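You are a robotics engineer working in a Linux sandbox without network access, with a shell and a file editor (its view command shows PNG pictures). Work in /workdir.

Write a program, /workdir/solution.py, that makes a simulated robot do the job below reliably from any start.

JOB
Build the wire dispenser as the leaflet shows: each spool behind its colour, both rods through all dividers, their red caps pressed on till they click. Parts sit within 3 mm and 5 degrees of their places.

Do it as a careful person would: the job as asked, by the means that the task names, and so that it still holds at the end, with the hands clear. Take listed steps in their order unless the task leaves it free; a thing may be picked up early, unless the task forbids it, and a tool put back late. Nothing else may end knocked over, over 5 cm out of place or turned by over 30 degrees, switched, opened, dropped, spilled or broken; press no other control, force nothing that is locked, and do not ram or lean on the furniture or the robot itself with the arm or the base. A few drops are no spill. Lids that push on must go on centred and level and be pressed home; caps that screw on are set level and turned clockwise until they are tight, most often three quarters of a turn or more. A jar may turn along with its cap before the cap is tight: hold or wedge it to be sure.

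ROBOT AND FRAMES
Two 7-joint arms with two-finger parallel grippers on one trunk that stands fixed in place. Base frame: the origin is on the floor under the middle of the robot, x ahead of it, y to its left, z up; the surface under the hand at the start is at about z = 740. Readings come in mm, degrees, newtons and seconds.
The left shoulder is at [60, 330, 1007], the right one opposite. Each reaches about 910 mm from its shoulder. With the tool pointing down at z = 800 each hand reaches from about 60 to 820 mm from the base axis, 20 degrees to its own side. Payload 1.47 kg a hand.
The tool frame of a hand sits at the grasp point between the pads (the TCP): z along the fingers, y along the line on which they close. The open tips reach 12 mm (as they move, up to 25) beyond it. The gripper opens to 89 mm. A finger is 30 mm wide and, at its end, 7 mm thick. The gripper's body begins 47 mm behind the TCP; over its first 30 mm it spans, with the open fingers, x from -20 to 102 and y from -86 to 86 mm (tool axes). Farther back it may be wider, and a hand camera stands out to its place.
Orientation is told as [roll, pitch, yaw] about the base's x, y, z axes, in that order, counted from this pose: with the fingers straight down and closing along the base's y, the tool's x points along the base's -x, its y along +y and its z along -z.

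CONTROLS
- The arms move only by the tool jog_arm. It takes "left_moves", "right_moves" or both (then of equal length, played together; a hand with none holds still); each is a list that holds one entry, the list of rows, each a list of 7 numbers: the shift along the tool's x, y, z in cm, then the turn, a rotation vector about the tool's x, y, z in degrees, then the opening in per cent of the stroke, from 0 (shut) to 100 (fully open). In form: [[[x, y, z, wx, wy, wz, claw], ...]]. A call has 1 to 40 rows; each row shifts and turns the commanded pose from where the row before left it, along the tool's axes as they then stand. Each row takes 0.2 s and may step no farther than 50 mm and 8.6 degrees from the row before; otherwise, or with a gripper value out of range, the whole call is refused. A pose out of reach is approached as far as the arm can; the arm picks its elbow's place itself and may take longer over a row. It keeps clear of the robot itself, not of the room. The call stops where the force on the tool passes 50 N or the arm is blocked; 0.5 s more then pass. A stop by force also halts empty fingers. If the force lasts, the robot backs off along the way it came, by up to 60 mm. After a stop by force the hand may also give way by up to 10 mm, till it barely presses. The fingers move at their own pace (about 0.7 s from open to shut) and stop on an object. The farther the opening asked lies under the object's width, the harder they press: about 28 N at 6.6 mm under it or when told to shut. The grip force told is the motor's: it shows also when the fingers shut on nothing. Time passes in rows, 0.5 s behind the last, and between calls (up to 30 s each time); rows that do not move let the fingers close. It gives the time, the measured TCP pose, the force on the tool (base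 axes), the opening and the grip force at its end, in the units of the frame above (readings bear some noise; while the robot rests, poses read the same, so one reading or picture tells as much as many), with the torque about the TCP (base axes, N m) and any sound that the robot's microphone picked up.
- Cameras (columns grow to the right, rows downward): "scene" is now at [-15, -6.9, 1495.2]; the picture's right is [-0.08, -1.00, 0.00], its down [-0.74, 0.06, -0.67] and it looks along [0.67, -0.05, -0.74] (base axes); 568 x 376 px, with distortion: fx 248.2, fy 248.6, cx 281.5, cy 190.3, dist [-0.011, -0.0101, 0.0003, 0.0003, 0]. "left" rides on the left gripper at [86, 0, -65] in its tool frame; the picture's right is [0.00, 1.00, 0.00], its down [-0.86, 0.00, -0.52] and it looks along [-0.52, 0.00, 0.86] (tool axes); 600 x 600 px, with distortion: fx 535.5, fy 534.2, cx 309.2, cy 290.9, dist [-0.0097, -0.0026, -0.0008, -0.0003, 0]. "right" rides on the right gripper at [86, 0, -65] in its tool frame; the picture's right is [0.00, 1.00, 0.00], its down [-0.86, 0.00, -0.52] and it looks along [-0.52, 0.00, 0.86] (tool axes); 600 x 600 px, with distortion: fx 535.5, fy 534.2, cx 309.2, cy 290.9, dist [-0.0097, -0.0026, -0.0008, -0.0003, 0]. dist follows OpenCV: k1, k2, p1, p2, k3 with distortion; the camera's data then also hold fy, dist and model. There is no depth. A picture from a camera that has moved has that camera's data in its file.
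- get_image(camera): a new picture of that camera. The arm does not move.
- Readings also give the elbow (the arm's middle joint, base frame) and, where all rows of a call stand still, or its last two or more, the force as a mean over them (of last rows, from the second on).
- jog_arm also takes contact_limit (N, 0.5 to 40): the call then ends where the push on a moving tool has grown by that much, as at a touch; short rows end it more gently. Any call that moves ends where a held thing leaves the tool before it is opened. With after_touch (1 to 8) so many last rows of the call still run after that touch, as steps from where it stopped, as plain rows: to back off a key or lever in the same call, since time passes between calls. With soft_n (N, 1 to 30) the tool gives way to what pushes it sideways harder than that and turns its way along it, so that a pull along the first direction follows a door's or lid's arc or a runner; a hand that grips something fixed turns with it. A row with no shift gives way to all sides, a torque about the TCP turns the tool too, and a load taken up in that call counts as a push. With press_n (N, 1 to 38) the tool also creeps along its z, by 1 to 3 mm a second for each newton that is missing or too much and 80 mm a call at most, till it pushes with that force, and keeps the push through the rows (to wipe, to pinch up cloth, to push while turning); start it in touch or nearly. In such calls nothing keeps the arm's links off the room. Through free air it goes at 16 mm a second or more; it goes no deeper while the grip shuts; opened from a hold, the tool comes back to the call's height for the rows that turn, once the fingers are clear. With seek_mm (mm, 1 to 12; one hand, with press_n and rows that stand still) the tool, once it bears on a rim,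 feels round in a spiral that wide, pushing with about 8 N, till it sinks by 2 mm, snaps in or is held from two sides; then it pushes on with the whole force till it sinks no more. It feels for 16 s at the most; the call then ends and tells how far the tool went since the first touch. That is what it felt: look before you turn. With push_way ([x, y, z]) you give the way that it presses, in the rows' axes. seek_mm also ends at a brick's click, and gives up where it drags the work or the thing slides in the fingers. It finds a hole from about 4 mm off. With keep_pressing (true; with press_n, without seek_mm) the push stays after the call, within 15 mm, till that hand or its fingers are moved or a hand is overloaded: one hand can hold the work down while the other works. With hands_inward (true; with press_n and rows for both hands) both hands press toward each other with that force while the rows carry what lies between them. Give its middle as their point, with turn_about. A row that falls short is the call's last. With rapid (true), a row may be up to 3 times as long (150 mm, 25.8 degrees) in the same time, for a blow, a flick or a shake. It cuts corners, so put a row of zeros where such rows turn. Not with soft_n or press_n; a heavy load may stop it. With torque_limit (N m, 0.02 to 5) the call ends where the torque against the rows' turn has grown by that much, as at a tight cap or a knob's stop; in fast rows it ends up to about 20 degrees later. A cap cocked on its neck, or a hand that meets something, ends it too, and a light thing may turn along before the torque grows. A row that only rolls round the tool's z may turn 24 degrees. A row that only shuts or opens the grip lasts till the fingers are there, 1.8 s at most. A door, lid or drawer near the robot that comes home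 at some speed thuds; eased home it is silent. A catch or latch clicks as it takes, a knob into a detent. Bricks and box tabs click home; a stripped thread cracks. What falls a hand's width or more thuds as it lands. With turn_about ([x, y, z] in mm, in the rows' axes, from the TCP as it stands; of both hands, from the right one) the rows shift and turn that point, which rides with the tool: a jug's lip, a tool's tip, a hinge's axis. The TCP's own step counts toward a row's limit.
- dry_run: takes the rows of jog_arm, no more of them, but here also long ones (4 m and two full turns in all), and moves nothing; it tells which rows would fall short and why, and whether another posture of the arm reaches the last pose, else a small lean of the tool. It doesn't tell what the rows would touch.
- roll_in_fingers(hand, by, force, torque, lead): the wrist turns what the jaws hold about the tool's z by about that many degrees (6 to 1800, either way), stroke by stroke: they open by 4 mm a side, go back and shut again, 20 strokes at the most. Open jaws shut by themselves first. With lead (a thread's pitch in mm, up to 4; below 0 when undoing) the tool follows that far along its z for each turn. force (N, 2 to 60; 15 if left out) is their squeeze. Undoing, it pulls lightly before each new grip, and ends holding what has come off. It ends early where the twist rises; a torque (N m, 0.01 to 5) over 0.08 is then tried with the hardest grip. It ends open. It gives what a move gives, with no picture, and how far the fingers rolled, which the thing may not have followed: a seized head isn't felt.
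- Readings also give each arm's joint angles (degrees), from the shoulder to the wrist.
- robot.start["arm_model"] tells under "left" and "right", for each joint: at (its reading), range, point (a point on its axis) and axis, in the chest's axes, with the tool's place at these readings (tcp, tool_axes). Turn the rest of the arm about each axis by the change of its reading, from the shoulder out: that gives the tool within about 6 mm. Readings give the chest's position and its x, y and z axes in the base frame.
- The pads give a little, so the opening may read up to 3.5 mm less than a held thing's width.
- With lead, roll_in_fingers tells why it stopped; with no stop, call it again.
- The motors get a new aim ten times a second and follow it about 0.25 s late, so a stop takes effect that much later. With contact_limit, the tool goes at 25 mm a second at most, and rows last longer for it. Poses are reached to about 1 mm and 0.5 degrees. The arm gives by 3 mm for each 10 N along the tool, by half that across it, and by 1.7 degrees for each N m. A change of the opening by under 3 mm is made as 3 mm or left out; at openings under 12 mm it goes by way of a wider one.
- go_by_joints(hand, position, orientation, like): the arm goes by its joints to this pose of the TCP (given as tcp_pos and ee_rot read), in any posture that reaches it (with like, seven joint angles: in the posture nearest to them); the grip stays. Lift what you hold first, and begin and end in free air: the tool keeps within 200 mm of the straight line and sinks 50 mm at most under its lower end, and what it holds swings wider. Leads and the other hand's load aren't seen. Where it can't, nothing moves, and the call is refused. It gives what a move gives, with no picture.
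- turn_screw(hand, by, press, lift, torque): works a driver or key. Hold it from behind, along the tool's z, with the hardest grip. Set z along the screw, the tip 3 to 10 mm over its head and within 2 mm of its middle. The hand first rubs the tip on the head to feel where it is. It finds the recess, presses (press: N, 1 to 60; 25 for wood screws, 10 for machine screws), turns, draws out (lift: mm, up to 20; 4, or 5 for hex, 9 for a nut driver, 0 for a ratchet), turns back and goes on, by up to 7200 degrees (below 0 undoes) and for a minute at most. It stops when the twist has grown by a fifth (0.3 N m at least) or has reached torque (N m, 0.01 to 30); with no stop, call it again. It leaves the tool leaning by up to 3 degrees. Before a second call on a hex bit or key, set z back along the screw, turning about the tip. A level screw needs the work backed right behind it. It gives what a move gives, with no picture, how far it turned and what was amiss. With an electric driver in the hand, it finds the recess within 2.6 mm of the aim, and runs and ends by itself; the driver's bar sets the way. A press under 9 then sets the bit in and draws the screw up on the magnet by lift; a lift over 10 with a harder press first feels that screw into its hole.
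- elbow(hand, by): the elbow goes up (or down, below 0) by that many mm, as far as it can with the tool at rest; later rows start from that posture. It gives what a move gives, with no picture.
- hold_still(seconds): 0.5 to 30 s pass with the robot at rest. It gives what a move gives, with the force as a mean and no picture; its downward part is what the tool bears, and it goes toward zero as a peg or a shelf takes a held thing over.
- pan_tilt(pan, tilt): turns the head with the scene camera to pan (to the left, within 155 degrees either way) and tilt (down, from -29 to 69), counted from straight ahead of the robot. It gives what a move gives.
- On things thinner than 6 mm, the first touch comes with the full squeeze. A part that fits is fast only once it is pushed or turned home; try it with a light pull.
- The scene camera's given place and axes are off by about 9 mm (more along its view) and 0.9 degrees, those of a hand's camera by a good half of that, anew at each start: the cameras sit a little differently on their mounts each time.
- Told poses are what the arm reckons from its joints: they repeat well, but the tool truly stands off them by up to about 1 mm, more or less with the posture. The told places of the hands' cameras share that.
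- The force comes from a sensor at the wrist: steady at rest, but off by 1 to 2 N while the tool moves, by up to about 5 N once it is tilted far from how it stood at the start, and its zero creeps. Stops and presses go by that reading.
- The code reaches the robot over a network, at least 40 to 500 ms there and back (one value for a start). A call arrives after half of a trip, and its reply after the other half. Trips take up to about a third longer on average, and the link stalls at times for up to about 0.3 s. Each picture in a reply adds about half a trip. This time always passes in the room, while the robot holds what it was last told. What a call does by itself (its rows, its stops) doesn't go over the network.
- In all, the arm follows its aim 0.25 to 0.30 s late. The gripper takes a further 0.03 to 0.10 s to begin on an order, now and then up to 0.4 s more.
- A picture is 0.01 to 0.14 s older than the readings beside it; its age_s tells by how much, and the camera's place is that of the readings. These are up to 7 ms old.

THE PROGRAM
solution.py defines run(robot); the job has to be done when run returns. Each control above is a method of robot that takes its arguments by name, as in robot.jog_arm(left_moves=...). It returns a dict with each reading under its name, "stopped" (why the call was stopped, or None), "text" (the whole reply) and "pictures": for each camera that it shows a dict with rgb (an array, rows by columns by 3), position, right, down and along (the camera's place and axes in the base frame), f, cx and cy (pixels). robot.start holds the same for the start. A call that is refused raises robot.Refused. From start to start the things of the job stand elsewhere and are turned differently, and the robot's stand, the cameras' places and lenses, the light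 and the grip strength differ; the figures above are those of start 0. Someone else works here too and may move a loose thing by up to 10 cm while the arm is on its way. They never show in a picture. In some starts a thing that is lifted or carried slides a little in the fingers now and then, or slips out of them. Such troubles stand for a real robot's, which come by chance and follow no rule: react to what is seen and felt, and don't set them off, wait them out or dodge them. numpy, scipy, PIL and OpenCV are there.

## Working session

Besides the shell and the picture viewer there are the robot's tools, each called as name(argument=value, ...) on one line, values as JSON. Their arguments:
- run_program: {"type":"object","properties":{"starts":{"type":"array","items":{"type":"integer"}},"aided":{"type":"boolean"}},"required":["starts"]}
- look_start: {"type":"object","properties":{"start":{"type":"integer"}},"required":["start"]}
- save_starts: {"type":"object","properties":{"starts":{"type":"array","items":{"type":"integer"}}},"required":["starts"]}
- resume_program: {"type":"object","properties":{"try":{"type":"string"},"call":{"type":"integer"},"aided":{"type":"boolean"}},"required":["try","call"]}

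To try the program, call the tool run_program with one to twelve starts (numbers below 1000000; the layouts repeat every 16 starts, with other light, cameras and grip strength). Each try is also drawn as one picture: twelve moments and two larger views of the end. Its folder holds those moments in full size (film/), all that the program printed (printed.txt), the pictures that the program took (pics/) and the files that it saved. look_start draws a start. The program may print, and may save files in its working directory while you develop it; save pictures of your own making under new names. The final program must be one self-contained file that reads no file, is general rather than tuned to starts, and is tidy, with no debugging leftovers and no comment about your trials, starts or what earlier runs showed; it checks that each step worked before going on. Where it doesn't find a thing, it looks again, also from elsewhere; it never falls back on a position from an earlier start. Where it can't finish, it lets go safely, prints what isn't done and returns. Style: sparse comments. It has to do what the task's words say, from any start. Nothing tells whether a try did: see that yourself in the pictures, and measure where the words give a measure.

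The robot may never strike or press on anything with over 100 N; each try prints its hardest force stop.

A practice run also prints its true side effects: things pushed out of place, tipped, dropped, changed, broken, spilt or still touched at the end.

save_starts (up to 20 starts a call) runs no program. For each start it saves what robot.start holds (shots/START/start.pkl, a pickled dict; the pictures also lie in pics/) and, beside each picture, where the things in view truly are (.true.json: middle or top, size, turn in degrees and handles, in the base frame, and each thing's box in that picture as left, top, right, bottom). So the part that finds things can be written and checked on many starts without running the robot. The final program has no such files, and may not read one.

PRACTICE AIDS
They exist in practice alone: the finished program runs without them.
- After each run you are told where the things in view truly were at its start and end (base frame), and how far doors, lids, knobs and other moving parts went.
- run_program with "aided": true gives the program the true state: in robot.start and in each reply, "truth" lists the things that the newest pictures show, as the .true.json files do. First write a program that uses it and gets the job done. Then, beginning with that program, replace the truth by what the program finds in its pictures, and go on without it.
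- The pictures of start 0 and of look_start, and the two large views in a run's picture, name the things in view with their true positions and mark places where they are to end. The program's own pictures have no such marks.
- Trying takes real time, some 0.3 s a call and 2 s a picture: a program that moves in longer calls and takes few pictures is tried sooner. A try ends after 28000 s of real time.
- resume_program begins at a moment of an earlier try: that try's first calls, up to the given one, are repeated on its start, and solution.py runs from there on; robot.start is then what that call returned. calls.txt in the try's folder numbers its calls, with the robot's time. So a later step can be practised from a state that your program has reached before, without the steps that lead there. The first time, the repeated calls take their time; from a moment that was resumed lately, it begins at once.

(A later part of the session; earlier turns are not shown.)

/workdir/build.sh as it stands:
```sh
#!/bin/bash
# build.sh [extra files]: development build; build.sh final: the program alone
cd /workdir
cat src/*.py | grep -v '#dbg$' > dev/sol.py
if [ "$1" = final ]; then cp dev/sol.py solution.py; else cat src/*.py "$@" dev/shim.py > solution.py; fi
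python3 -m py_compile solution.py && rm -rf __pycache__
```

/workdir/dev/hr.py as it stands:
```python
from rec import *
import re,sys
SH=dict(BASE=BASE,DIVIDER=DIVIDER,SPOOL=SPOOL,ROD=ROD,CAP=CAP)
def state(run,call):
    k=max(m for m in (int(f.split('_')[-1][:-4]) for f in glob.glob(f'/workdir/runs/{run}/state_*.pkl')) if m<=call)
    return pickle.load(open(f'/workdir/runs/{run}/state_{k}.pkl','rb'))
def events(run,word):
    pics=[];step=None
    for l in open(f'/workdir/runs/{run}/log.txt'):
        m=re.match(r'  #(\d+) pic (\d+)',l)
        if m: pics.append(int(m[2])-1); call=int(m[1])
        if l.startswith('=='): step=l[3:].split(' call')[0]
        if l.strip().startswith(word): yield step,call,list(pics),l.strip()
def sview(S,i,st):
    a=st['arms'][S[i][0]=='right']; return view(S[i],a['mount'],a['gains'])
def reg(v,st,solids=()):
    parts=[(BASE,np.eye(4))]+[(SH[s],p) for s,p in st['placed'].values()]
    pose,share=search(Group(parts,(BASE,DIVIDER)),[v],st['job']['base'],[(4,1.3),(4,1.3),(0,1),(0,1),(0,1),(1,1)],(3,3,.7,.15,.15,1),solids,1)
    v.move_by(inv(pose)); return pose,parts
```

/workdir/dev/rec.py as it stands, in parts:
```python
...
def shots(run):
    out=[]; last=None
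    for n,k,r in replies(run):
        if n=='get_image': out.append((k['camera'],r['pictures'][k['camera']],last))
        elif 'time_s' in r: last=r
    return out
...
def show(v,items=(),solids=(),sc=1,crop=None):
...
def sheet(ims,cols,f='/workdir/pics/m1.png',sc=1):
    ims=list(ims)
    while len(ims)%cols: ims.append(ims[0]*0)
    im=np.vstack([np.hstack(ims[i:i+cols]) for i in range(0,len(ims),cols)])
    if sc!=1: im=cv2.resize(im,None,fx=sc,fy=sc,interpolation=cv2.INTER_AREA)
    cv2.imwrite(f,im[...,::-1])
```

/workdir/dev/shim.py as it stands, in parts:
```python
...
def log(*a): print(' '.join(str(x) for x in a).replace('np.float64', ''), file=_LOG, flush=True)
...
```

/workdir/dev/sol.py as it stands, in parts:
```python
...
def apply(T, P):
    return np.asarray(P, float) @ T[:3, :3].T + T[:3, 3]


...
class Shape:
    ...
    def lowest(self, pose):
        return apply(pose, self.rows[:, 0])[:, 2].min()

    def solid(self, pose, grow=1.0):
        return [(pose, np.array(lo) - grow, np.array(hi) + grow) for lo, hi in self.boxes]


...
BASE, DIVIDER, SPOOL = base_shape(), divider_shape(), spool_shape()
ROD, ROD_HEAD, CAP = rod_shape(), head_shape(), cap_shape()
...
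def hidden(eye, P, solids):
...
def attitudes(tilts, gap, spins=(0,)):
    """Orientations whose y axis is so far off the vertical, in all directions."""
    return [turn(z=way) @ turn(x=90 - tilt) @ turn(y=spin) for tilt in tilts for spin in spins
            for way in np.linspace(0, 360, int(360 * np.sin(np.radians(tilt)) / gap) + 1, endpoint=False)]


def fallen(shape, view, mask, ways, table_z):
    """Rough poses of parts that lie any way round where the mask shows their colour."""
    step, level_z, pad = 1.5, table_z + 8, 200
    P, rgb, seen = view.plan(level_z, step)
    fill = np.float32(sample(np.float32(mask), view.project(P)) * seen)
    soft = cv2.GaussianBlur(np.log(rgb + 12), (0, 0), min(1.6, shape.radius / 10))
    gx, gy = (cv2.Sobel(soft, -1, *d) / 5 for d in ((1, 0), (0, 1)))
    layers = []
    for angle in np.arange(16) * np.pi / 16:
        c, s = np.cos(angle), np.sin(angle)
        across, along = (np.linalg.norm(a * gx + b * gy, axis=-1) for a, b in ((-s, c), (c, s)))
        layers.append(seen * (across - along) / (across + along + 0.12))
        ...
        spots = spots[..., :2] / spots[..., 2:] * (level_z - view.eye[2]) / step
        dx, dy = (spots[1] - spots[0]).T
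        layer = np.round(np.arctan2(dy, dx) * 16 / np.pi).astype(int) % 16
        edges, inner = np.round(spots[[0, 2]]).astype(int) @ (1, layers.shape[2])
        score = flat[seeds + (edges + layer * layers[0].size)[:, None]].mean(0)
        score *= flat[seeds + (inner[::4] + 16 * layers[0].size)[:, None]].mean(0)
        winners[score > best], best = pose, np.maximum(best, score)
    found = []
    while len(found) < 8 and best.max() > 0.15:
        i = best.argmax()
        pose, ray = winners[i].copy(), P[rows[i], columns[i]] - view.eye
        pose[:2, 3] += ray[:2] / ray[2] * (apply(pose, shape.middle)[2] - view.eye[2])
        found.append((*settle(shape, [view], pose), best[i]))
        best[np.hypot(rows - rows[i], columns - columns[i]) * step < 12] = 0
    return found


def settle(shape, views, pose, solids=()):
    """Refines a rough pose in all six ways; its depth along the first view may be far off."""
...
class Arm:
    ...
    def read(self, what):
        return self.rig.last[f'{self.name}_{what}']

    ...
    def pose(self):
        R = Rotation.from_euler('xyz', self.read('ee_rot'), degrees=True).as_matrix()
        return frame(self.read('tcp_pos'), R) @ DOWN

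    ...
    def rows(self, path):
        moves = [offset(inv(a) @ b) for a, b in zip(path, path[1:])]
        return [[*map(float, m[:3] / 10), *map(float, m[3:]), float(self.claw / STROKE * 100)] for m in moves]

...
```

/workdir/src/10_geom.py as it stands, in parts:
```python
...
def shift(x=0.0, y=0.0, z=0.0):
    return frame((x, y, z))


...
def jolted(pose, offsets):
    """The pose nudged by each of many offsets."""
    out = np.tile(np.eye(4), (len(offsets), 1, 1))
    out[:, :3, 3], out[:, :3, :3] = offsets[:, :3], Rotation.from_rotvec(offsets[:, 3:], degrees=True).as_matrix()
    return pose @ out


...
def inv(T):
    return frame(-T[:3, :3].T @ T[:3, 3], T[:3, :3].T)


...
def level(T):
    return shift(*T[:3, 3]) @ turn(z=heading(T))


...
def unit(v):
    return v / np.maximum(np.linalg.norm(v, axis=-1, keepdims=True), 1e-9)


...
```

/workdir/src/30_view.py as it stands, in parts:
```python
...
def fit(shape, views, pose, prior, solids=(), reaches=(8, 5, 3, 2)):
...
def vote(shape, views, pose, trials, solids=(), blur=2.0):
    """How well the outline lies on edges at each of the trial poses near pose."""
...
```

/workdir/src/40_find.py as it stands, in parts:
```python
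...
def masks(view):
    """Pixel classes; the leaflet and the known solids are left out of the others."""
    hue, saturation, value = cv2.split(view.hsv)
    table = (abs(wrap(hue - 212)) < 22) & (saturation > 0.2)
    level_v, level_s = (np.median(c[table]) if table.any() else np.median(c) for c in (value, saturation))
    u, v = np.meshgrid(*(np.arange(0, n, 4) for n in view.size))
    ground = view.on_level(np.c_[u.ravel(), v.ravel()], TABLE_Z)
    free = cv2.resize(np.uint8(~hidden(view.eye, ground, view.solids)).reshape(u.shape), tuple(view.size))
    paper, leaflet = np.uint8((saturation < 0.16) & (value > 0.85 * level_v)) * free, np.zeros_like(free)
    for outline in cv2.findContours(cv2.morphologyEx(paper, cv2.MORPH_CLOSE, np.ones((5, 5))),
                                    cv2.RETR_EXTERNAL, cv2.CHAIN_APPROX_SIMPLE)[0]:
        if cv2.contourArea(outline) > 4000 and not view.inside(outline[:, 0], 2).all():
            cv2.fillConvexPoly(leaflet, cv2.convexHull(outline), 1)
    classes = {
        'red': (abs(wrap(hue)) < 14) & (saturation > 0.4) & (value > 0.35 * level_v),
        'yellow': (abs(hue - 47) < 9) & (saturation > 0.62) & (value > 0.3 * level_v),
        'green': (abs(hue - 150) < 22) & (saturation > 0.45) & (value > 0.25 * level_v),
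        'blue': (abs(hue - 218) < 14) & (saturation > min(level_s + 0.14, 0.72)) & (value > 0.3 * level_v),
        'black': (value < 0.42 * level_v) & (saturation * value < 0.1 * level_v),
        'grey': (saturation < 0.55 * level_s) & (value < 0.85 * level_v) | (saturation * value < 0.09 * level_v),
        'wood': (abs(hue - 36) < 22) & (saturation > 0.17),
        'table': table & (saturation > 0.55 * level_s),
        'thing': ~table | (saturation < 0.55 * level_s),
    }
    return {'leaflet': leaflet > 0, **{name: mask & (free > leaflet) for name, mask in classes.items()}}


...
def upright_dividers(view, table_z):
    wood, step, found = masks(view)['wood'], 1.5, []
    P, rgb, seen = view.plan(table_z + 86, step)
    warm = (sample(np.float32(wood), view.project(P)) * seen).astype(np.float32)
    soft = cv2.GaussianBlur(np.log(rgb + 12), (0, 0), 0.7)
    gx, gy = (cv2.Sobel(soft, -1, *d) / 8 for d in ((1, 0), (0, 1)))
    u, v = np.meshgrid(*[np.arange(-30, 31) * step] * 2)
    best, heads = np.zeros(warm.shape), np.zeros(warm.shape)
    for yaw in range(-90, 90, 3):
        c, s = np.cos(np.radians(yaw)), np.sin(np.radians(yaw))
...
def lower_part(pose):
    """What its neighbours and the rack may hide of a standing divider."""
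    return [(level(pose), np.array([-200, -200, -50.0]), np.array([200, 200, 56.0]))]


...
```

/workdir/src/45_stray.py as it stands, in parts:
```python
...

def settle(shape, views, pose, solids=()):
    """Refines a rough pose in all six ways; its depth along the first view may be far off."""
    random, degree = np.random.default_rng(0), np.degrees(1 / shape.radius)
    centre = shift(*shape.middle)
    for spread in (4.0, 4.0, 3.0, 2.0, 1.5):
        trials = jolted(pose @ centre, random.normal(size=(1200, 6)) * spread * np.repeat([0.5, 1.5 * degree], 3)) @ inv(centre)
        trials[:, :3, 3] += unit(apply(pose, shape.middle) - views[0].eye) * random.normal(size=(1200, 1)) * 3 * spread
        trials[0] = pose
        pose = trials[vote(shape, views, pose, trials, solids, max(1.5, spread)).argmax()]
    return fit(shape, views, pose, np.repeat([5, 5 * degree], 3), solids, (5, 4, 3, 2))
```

View /workdir/pics/m1.png

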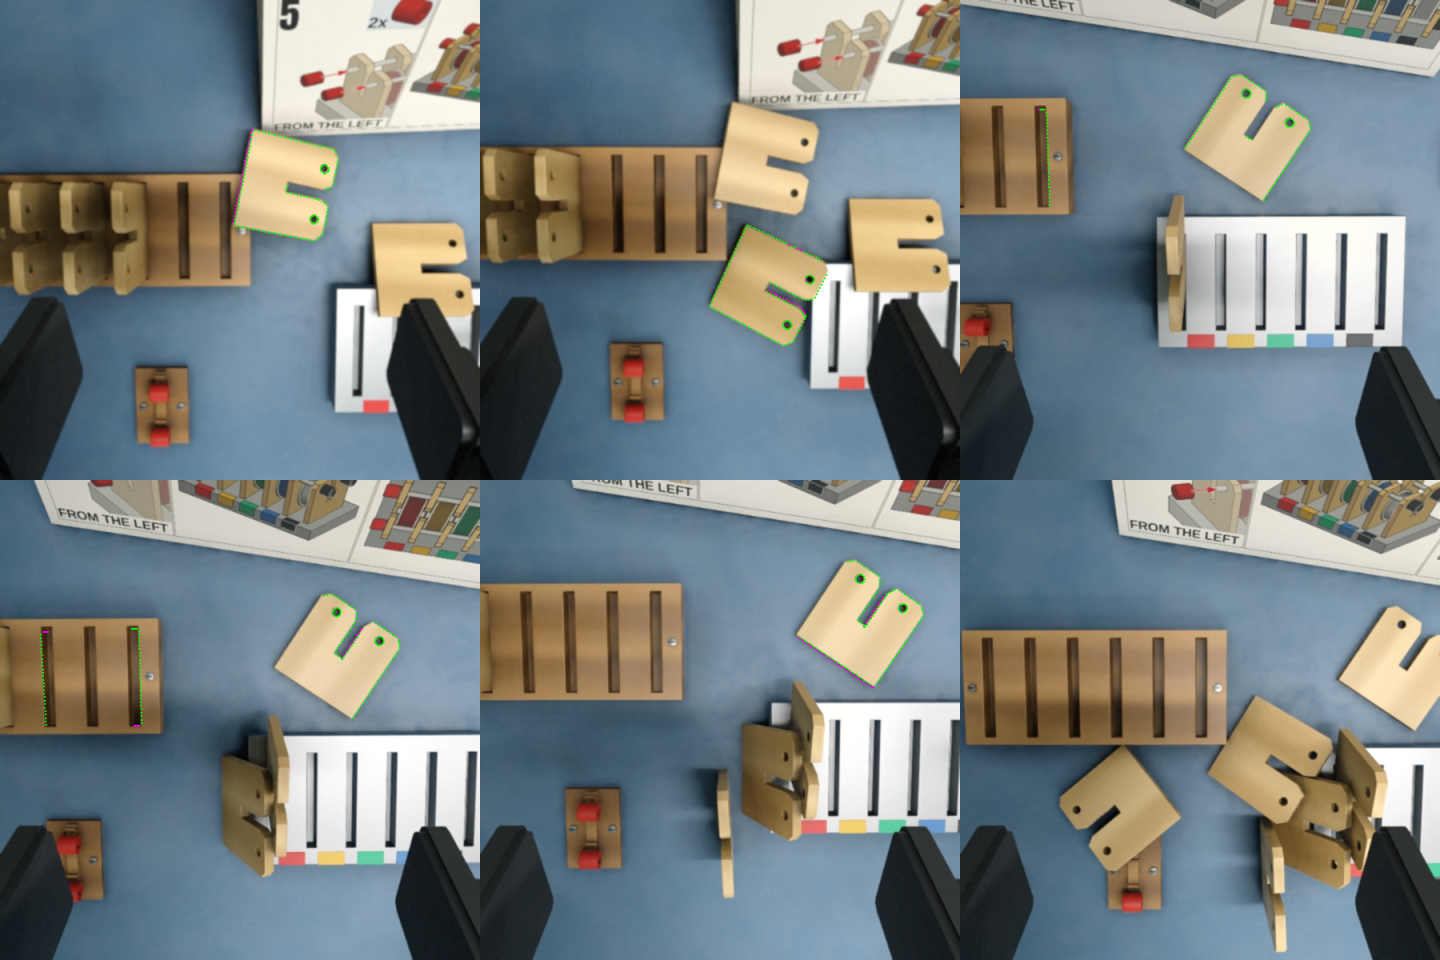

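```bash
cd /workdir/dev && cat > s2.py <<'P'
from hr import *
ims=[]
def hue(v):
    h,s,val=cv2.split(v.hsv); m=masks(v)['wood']
    im=cv2.applyColorMap(np.uint8(np.clip((h-20)/30,0,1)*255),cv2.COLORMAP_JET)[...,::-1]*m[...,None]
    hist=np.histogram(h[m],np.arange(20,52,2))[0]; print((hist/hist.sum()*100).round().astype(int))
    return im
for run,src,i in (('013_start16','012_start16',8),('014_start21','012_start21',18),('014_start21','012_start21',28)):
    ims.append(hue(sview(shots(run),i,state(src,100))))
for n in (17,18,19,22,23,24,25,26,27):
    run=f'012_start{n}'; S=shots(run); ev=list(events(run,'sighted'))[0]; ims.append(hue(sview(S,ev[2][-1],state(run,ev[1]))))
sheet(ims,4,sc=0.5)
P
python3 s2.py
```

```text
[ 0  0  0  5 14 14  4 12 41  8  2  0  0  0  0]
[ 0  0  0  4 16 29 10  6 26  5  1  1  0  0  0]
[ 0  0  1  4 12 19 12  6 33 11  1  0  0  0  0]
[ 0  2  5 18 24  9  5 10 18  7  0  1  1  0  0]
[ 2  5 12 19 17  7  8 13 15  2  0  0  0  0  0]
[ 0  1  7 20 20 10  6  9 17  8  1  0  0  0  0]
[ 1  3  7 13 24 13  5  9 16  8  0  0  0  0  0]
[ 1  3 13 22 15  6  5 12 17  4  0  1  1  0  0]
[ 2  6 12 19 16  7  8 15 12  2  0  0  0  0  0]
[ 1  3 12 25 17  5  7 12 14  2  0  0  0  0  0]
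[ 2  3  6 14 20 13  7 11 16  6  1  0  0  0  0]
[ 3  6 11 17 17 11  8  9 14  4  0  0  0  0  0]
```

View /workdir/pics/m1.png

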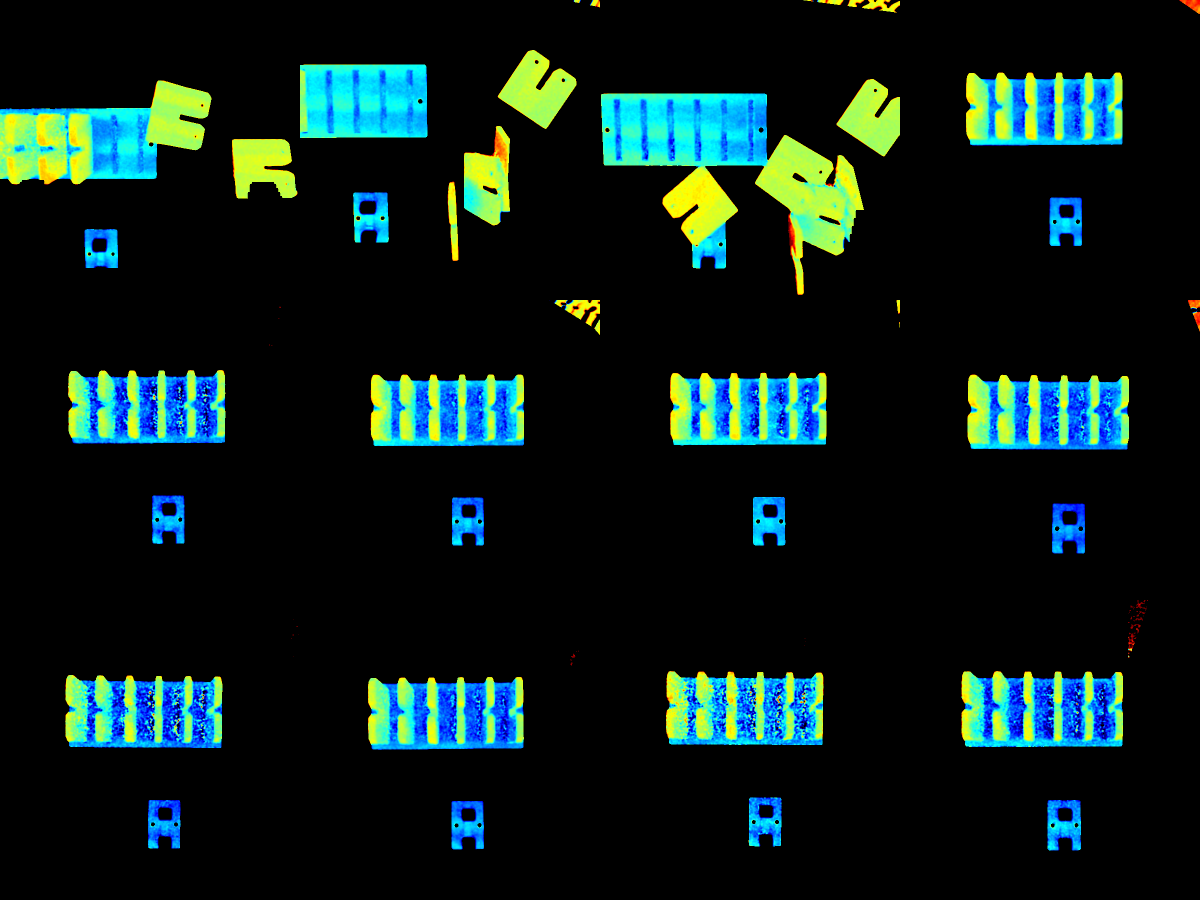

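```bash
cd /workdir && python3 - <<'P'
def sub(f, a, b, n=1):
    s=open(f).read()
    assert s.count(a)>=1, (f,a)
    assert n==0 or s.count(a)==n, (f,a,s.count(a))
    open(f,'w').write(s.replace(a,b))
f='src/40_find.py'
sub(f,'''        'wood': (abs(hue - 36) < 22) & (saturation > 0.17),''','''        'plywood': (hue > 32.5) & (hue < 58) & (saturation > 0.17),''')
sub(f,"masks(view)['wood']","masks(view)['plywood']")
f='src/45_stray.py'
sub(f,'''def fallen(shape, view, mask, ways, table_z):
    """Rough poses of parts that lie any way round where the mask shows their colour."""
    step, level_z, pad = 1.5, table_z + 8, 200
''','''def fallen(shape, views, colour, ways, table_z):
    """Poses of parts that lie any way round: guessed from the first view, checked in all."""
    view, step, level_z, pad = views[0], 1.5, table_z + 8, 200
    mask = masks(view)[colour]
''')
sub(f,'''    while len(found) < 8 and best.max() > 0.15:
        i = best.argmax()
''','''    for _ in range(24):
        i = best.argmax()
        if best[i] < 0.2:
            break
''')
sub(f,'''        found.append((*settle(shape, [view], pose), best[i]))
        best[np.hypot(rows - rows[i], columns - columns[i]) * step < 12] = 0
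    return found
''','''        pose, share = settle(shape, views, settle(shape, [view], pose)[0])
        log('   fallen', round(best[i], 2), round(share, 2), apply(pose, shape.middle).round(), 'tilt', np.degrees(np.arccos(abs(pose[2, 1]))).round(), 'low', round(shape.lowest(pose) - table_z, 1)) #dbg
        best[np.hypot(rows - rows[i], columns - columns[i]) * step < 9] = 0
        if share > 0.68 and shape.lowest(pose) > table_z - 5:
            found.append((pose, share))
            best[hidden(view.eye, P[rows, columns] + (P[rows, columns] - view.eye) / 10, shape.solid(pose, 3))] = 0
    return [pose for pose, _ in found]
''')
P
sed -i "s/cat src\/\*.py | grep -v '#dbg\$' > dev\/sol.py/cat src\/*.py | grep -v '#dbg\$' > dev\/sol.py; (cat src\/*.py; echo 'log=print; keep=lambda *a: 0') > dev\/sold.py/" build.sh; ./build.sh
cat > dev/s1.py <<'P'
import sys, sold; sys.modules['sol']=sold
from hr import *
import time
W={'D':(DIVIDER,'plywood',attitudes(range(0,90,17),17,np.arange(0,360,7.5))),'S':(SPOOL,'thing',attitudes(range(0,91,15),15)),
   'R':(ROD,'thing',attitudes((70,80,90,100,110),1.5)),'C':(CAP,'red',attitudes(range(0,91,30),25))}
if __name__=='__main__':
  ims=[]
  for a in sys.argv[1:]:
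    run,src={'a':('013_start16','012_start16'),'b':('014_start21','012_start21')}[a[0]]
    S=shots(run); st=state(src,100); i=int(a[2:]); shape,m,ways=W[a[1]]
    V=[sview(S,i+k,st) for k in range(3)]; tz=st['job']['base'][2,3]-22
    t=time.time(); F=fallen(shape,V,m,ways,tz); t=time.time()-t
    print(a,len(ways),round(t,1)); ims.append(show(V[0],[(shape,q) for q in F]))
  sheet(ims,3,sc=0.8)
P
cd dev; python3 s1.py aD8 aD13 bD8 bD13 bD18 bD28 | awk '$1!="fallen" || $3>0.5'
```

```text
   fallen 0.54 0.89 [737.  84. 755.] tilt 13.0 low 0.5
   fallen 0.44 0.85 [663. -36. 759.] tilt 21.0 low 1.1
   fallen 0.42 0.58 [698. 213. 788.] tilt 89.0 low 6.5
   fallen 0.4 0.6 [698. 213. 788.] tilt 88.0 low 7.1
   fallen 0.39 0.57 [698. 213. 788.] tilt 88.0 low 6.6
   fallen 0.39 0.6 [700. 270. 789.] tilt 61.0 low 11.2
   fallen 0.31 0.59 [698. 213. 788.] tilt 89.0 low 6.5
aD8 3792 49.2
   fallen 0.53 0.89 [625.  78. 756.] tilt 14.0 low -0.1
   fallen 0.47 0.89 [737.  81. 754.] tilt 13.0 low 0.4
   fallen 0.43 0.85 [663. -37. 758.] tilt 21.0 low -0.1
   fallen 0.43 0.55 [698. 251. 787.] tilt 87.0 low 6.1
   fallen 0.33 0.58 [698. 251. 787.] tilt 88.0 low 6.4
aD13 3792 50.2
   fallen 0.54 0.91 [717.  58. 743.] tilt 1.0 low -1.1
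   fallen 0.38 0.58 [613. 118. 798.] tilt 90.0 low 9.0
   fallen 0.29 0.57 [613. 118. 799.] tilt 90.0 low 9.2
   fallen 0.29 0.53 [614. 119. 794.] tilt 90.0 low 4.8
   fallen 0.26 0.57 [613. 118. 798.] tilt 90.0 low 9.2
   fallen 0.21 0.53 [615. 119. 793.] tilt 90.0 low 3.6
   fallen 0.2 0.58 [613. 118. 798.] tilt 90.0 low 9.1
bD8 3792 42.0
   fallen 0.55 0.91 [717.  58. 743.] tilt 0.0 low -0.8
   fallen 0.44 0.58 [613. 117. 799.] tilt 88.0 low 9.1
   fallen 0.38 0.54 [607. 123. 779.] tilt 89.0 low -10.1
bD13 3792 44.4
   fallen 0.54 0.91 [717.  58. 744.] tilt 0.0 low -0.5
   fallen 0.5 0.58 [614. 117. 797.] tilt 88.0 low 7.5
   fallen 0.38 0.65 [541. 178. 780.] tilt 90.0 low -1.3
   fallen 0.37 0.65 [541. 178. 780.] tilt 90.0 low -1.4
bD18 3792 54.0
   fallen 0.54 0.91 [589. 313. 751.] tilt 11.0 low -0.7
   fallen 0.42 0.9 [636. 178. 761.] tilt 27.0 low -1.3
   fallen 0.38 0.86 [717.  57. 743.] tilt 1.0 low -1.2
   fallen 0.34 0.53 [613. 116. 799.] tilt 88.0 low 9.3
   fallen 0.33 0.53 [613. 116. 799.] tilt 88.0 low 9.2
bD28 3792 52.9
```

View /workdir/pics/m1.png

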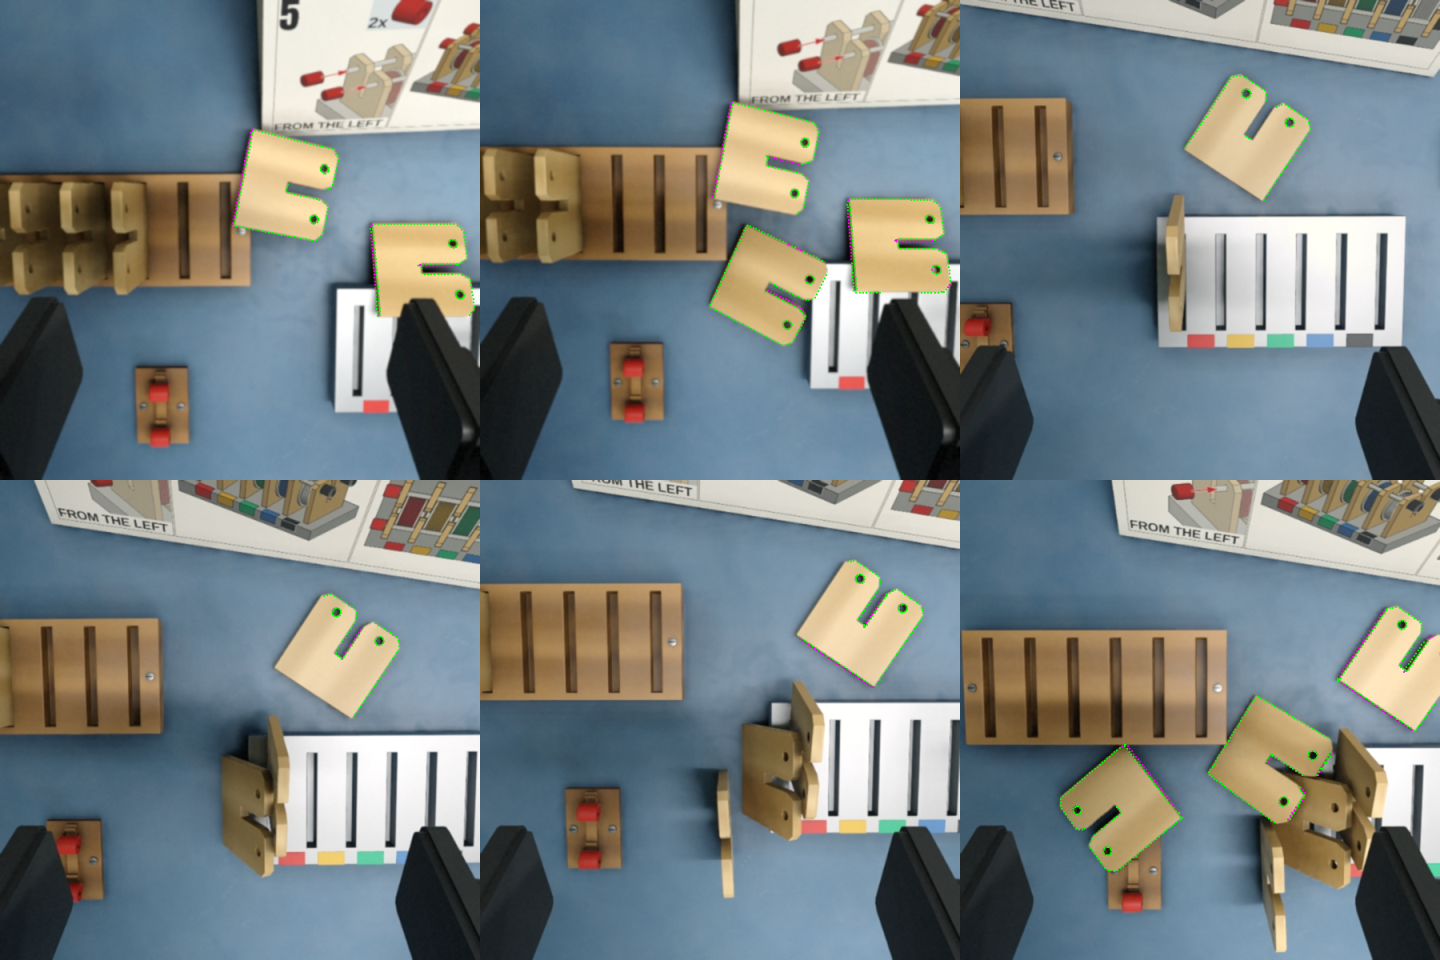

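```bash
cd /workdir && python3 - <<'P'
def sub(f, a, b, n=1):
    s=open(f).read()
    assert s.count(a)>=1, (f,a)
    assert n==0 or s.count(a)==n, (f,a,s.count(a))
    open(f,'w').write(s.replace(a,b))
f='src/45_stray.py'
sub(f,'''def settle(shape, views, pose, solids=()):
    """Refines a rough pose in all six ways; its depth along the first view may be far off."""
    random, degree = np.random.default_rng(0), np.degrees(1 / shape.radius)
    centre = shift(*shape.middle)
    for spread in (4.0, 4.0, 3.0, 2.0, 1.5):
        trials = jolted(pose @ centre, random.normal(size=(1200, 6)) * spread * np.repeat([0.5, 1.5 * degree], 3)) @ inv(centre)
        trials[:, :3, 3] += unit(apply(pose, shape.middle) - views[0].eye) * random.normal(size=(1200, 1)) * 3 * spread
        trials[0] = pose
        pose = trials[vote(shape, views, pose, trials, solids, max(1.5, spread)).argmax()]
    return fit(shape, views, pose, np.repeat([5, 5 * degree], 3), solids, (5, 4, 3, 2))
''','''def settle(shape, views, pose, spreads=(4, 4, 3, 2, 1.5)):
    """Refines a rough pose in all six ways; its depth along the first view may be far off."""
    random, scale = np.random.default_rng(0), np.repeat([1, np.degrees(1 / shape.radius)], 3)
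    centre, solids = shift(*shape.middle), lower_part(pose) if shape is DIVIDER else []
    for spread in spreads:
        offsets = random.normal(size=(500, 6)) * spread * scale * np.repeat([0.5, 1.5], 3)
        trials = jolted(pose @ centre, offsets) @ inv(centre)
        trials[:, :3, 3] += unit(apply(pose, shape.middle) - views[0].eye) * random.normal(size=(500, 1)) * 3 * spread
        trials[0] = pose
        pose = trials[vote(shape, views, pose, trials, solids, spread).argmax()]
    return fit(shape, views, pose, 5 * scale, solids, (5, 4, 3, 2))
''')
sub(f,'''settle(shape, views, settle(shape, [view], pose)[0])''','''settle(shape, views, settle(shape, [view], pose, (3, 2))[0])''')
sub(f,'range(24)','range(20)')
sub(f,'share > 0.68 and','share > 0.65 and')
f='src/40_find.py'
sub(f,'''    return [(level(pose), np.array([-200, -200, -50.0]), np.array([200, 200, 56.0]))]
''','''    return DIVIDER.solid(pose)
''')
sub(f,'''    return DIVIDER.solid(pose)
''','''    top = apply(pose, DIVIDER.rows[:, 0]).max(0)
    return [(shift(*top), np.array([-250, -250, -150.0]), np.array([250, 250, -26.0]))] if abs(pose[2, 1]) < 0.7 else []
''')
P
./build.sh; cd dev; (python3 s1.py aS44 aS54 bS44 bS54 aR65 bR65 aC78 bC78 bD18| awk '$1!="fallen" || $3>0.5')
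```

```text
   fallen 0.61 0.87 [ 600. -304.  756.] tilt 1.0 low 3.6
   fallen 0.59 0.81 [ 563. -249.  762.] tilt 28.0 low 0.1
   fallen 0.55 0.84 [ 534. -206.  756.] tilt 10.0 low -0.2
   fallen 0.43 0.64 [ 700. -360.  769.] tilt 86.0 low 3.5
   fallen 0.35 0.52 [ 700. -354.  776.] tilt 32.0 low 12.9
   fallen 0.34 0.85 [ 700. -361.  770.] tilt 90.0 low 5.2
aS44 107 12.5
   fallen 0.61 0.6 [ 755. -406.  758.] tilt 11.0 low 1.5
   fallen 0.61 0.6 [ 596. -306.  754.] tilt 17.0 low -4.6
   fallen 0.6 0.81 [ 564. -249.  762.] tilt 26.0 low 0.3
   fallen 0.51 0.87 [ 755. -404.  756.] tilt 2.0 low 3.5
   fallen 0.49 0.86 [ 599. -304.  756.] tilt 1.0 low 3.2
   fallen 0.43 0.82 [ 534. -206.  755.] tilt 11.0 low -0.9
   fallen 0.28 0.51 [ 547. -321.  791.] tilt 58.0 low 23.4
aS54 107 9.0
   fallen 0.63 0.81 [ 618. -163.  757.] tilt 13.0 low -0.7
   fallen 0.29 0.62 [ 699. -254.  771.] tilt 89.0 low 5.6
bS44 107 11.7
   fallen 0.66 0.85 [687. -70. 756.] tilt 1.0 low 3.4
   fallen 0.58 0.89 [ 584. -207.  756.] tilt 11.0 low -0.6
   fallen 0.42 0.88 [ 597. -125.  757.] tilt 11.0 low -0.3
   fallen 0.26 0.61 [ 558. -107.  763.] tilt 83.0 low -3.2
bS54 107 10.3
   fallen 0.35 0.74 [ 527. -327.  759.] tilt 87.0 low 5.3
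   fallen 0.34 0.55 [ 674. -314.  742.] tilt 88.0 low -8.3
   fallen 0.31 0.53 [ 674. -326.  743.] tilt 89.0 low -5.7
   fallen 0.31 0.55 [ 674. -326.  743.] tilt 89.0 low -6.2
   fallen 0.26 0.62 [ 676. -346.  734.] tilt 90.0 low -13.5
aR65 1167 16.6
   fallen 0.39 0.51 [ 721. -226.  753.] tilt 88.0 low 2.2
   fallen 0.29 0.7 [ 721. -241.  753.] tilt 90.0 low 5.3
bR65 1167 17.7
   fallen 0.47 0.62 [482.  58. 748.] tilt 8.0 low -1.3
   fallen 0.46 0.64 [586.  13. 775.] tilt 17.0 low 25.2
aC78 37 1.3
   fallen 0.43 0.91 [551. 258. 748.] tilt 0.0 low -0.7
   fallen 0.42 0.86 [589. 239. 748.] tilt 13.0 low -2.2
bC78 37 1.3
   fallen 0.54 0.9 [717.  58. 744.] tilt 0.0 low -0.4
   fallen 0.42 0.76 [542. 177. 781.] tilt 89.0 low -0.8
   fallen 0.37 0.6 [590. 102. 780.] tilt 76.0 low -11.0
   fallen 0.37 0.57 [596.  92. 756.] tilt 89.0 low -31.7
   fallen 0.3 0.59 [607. 113. 777.] tilt 87.0 low -12.5
   fallen 0.28 0.52 [592. 112. 807.] tilt 89.0 low 12.9
bD18 3792 17.8
```

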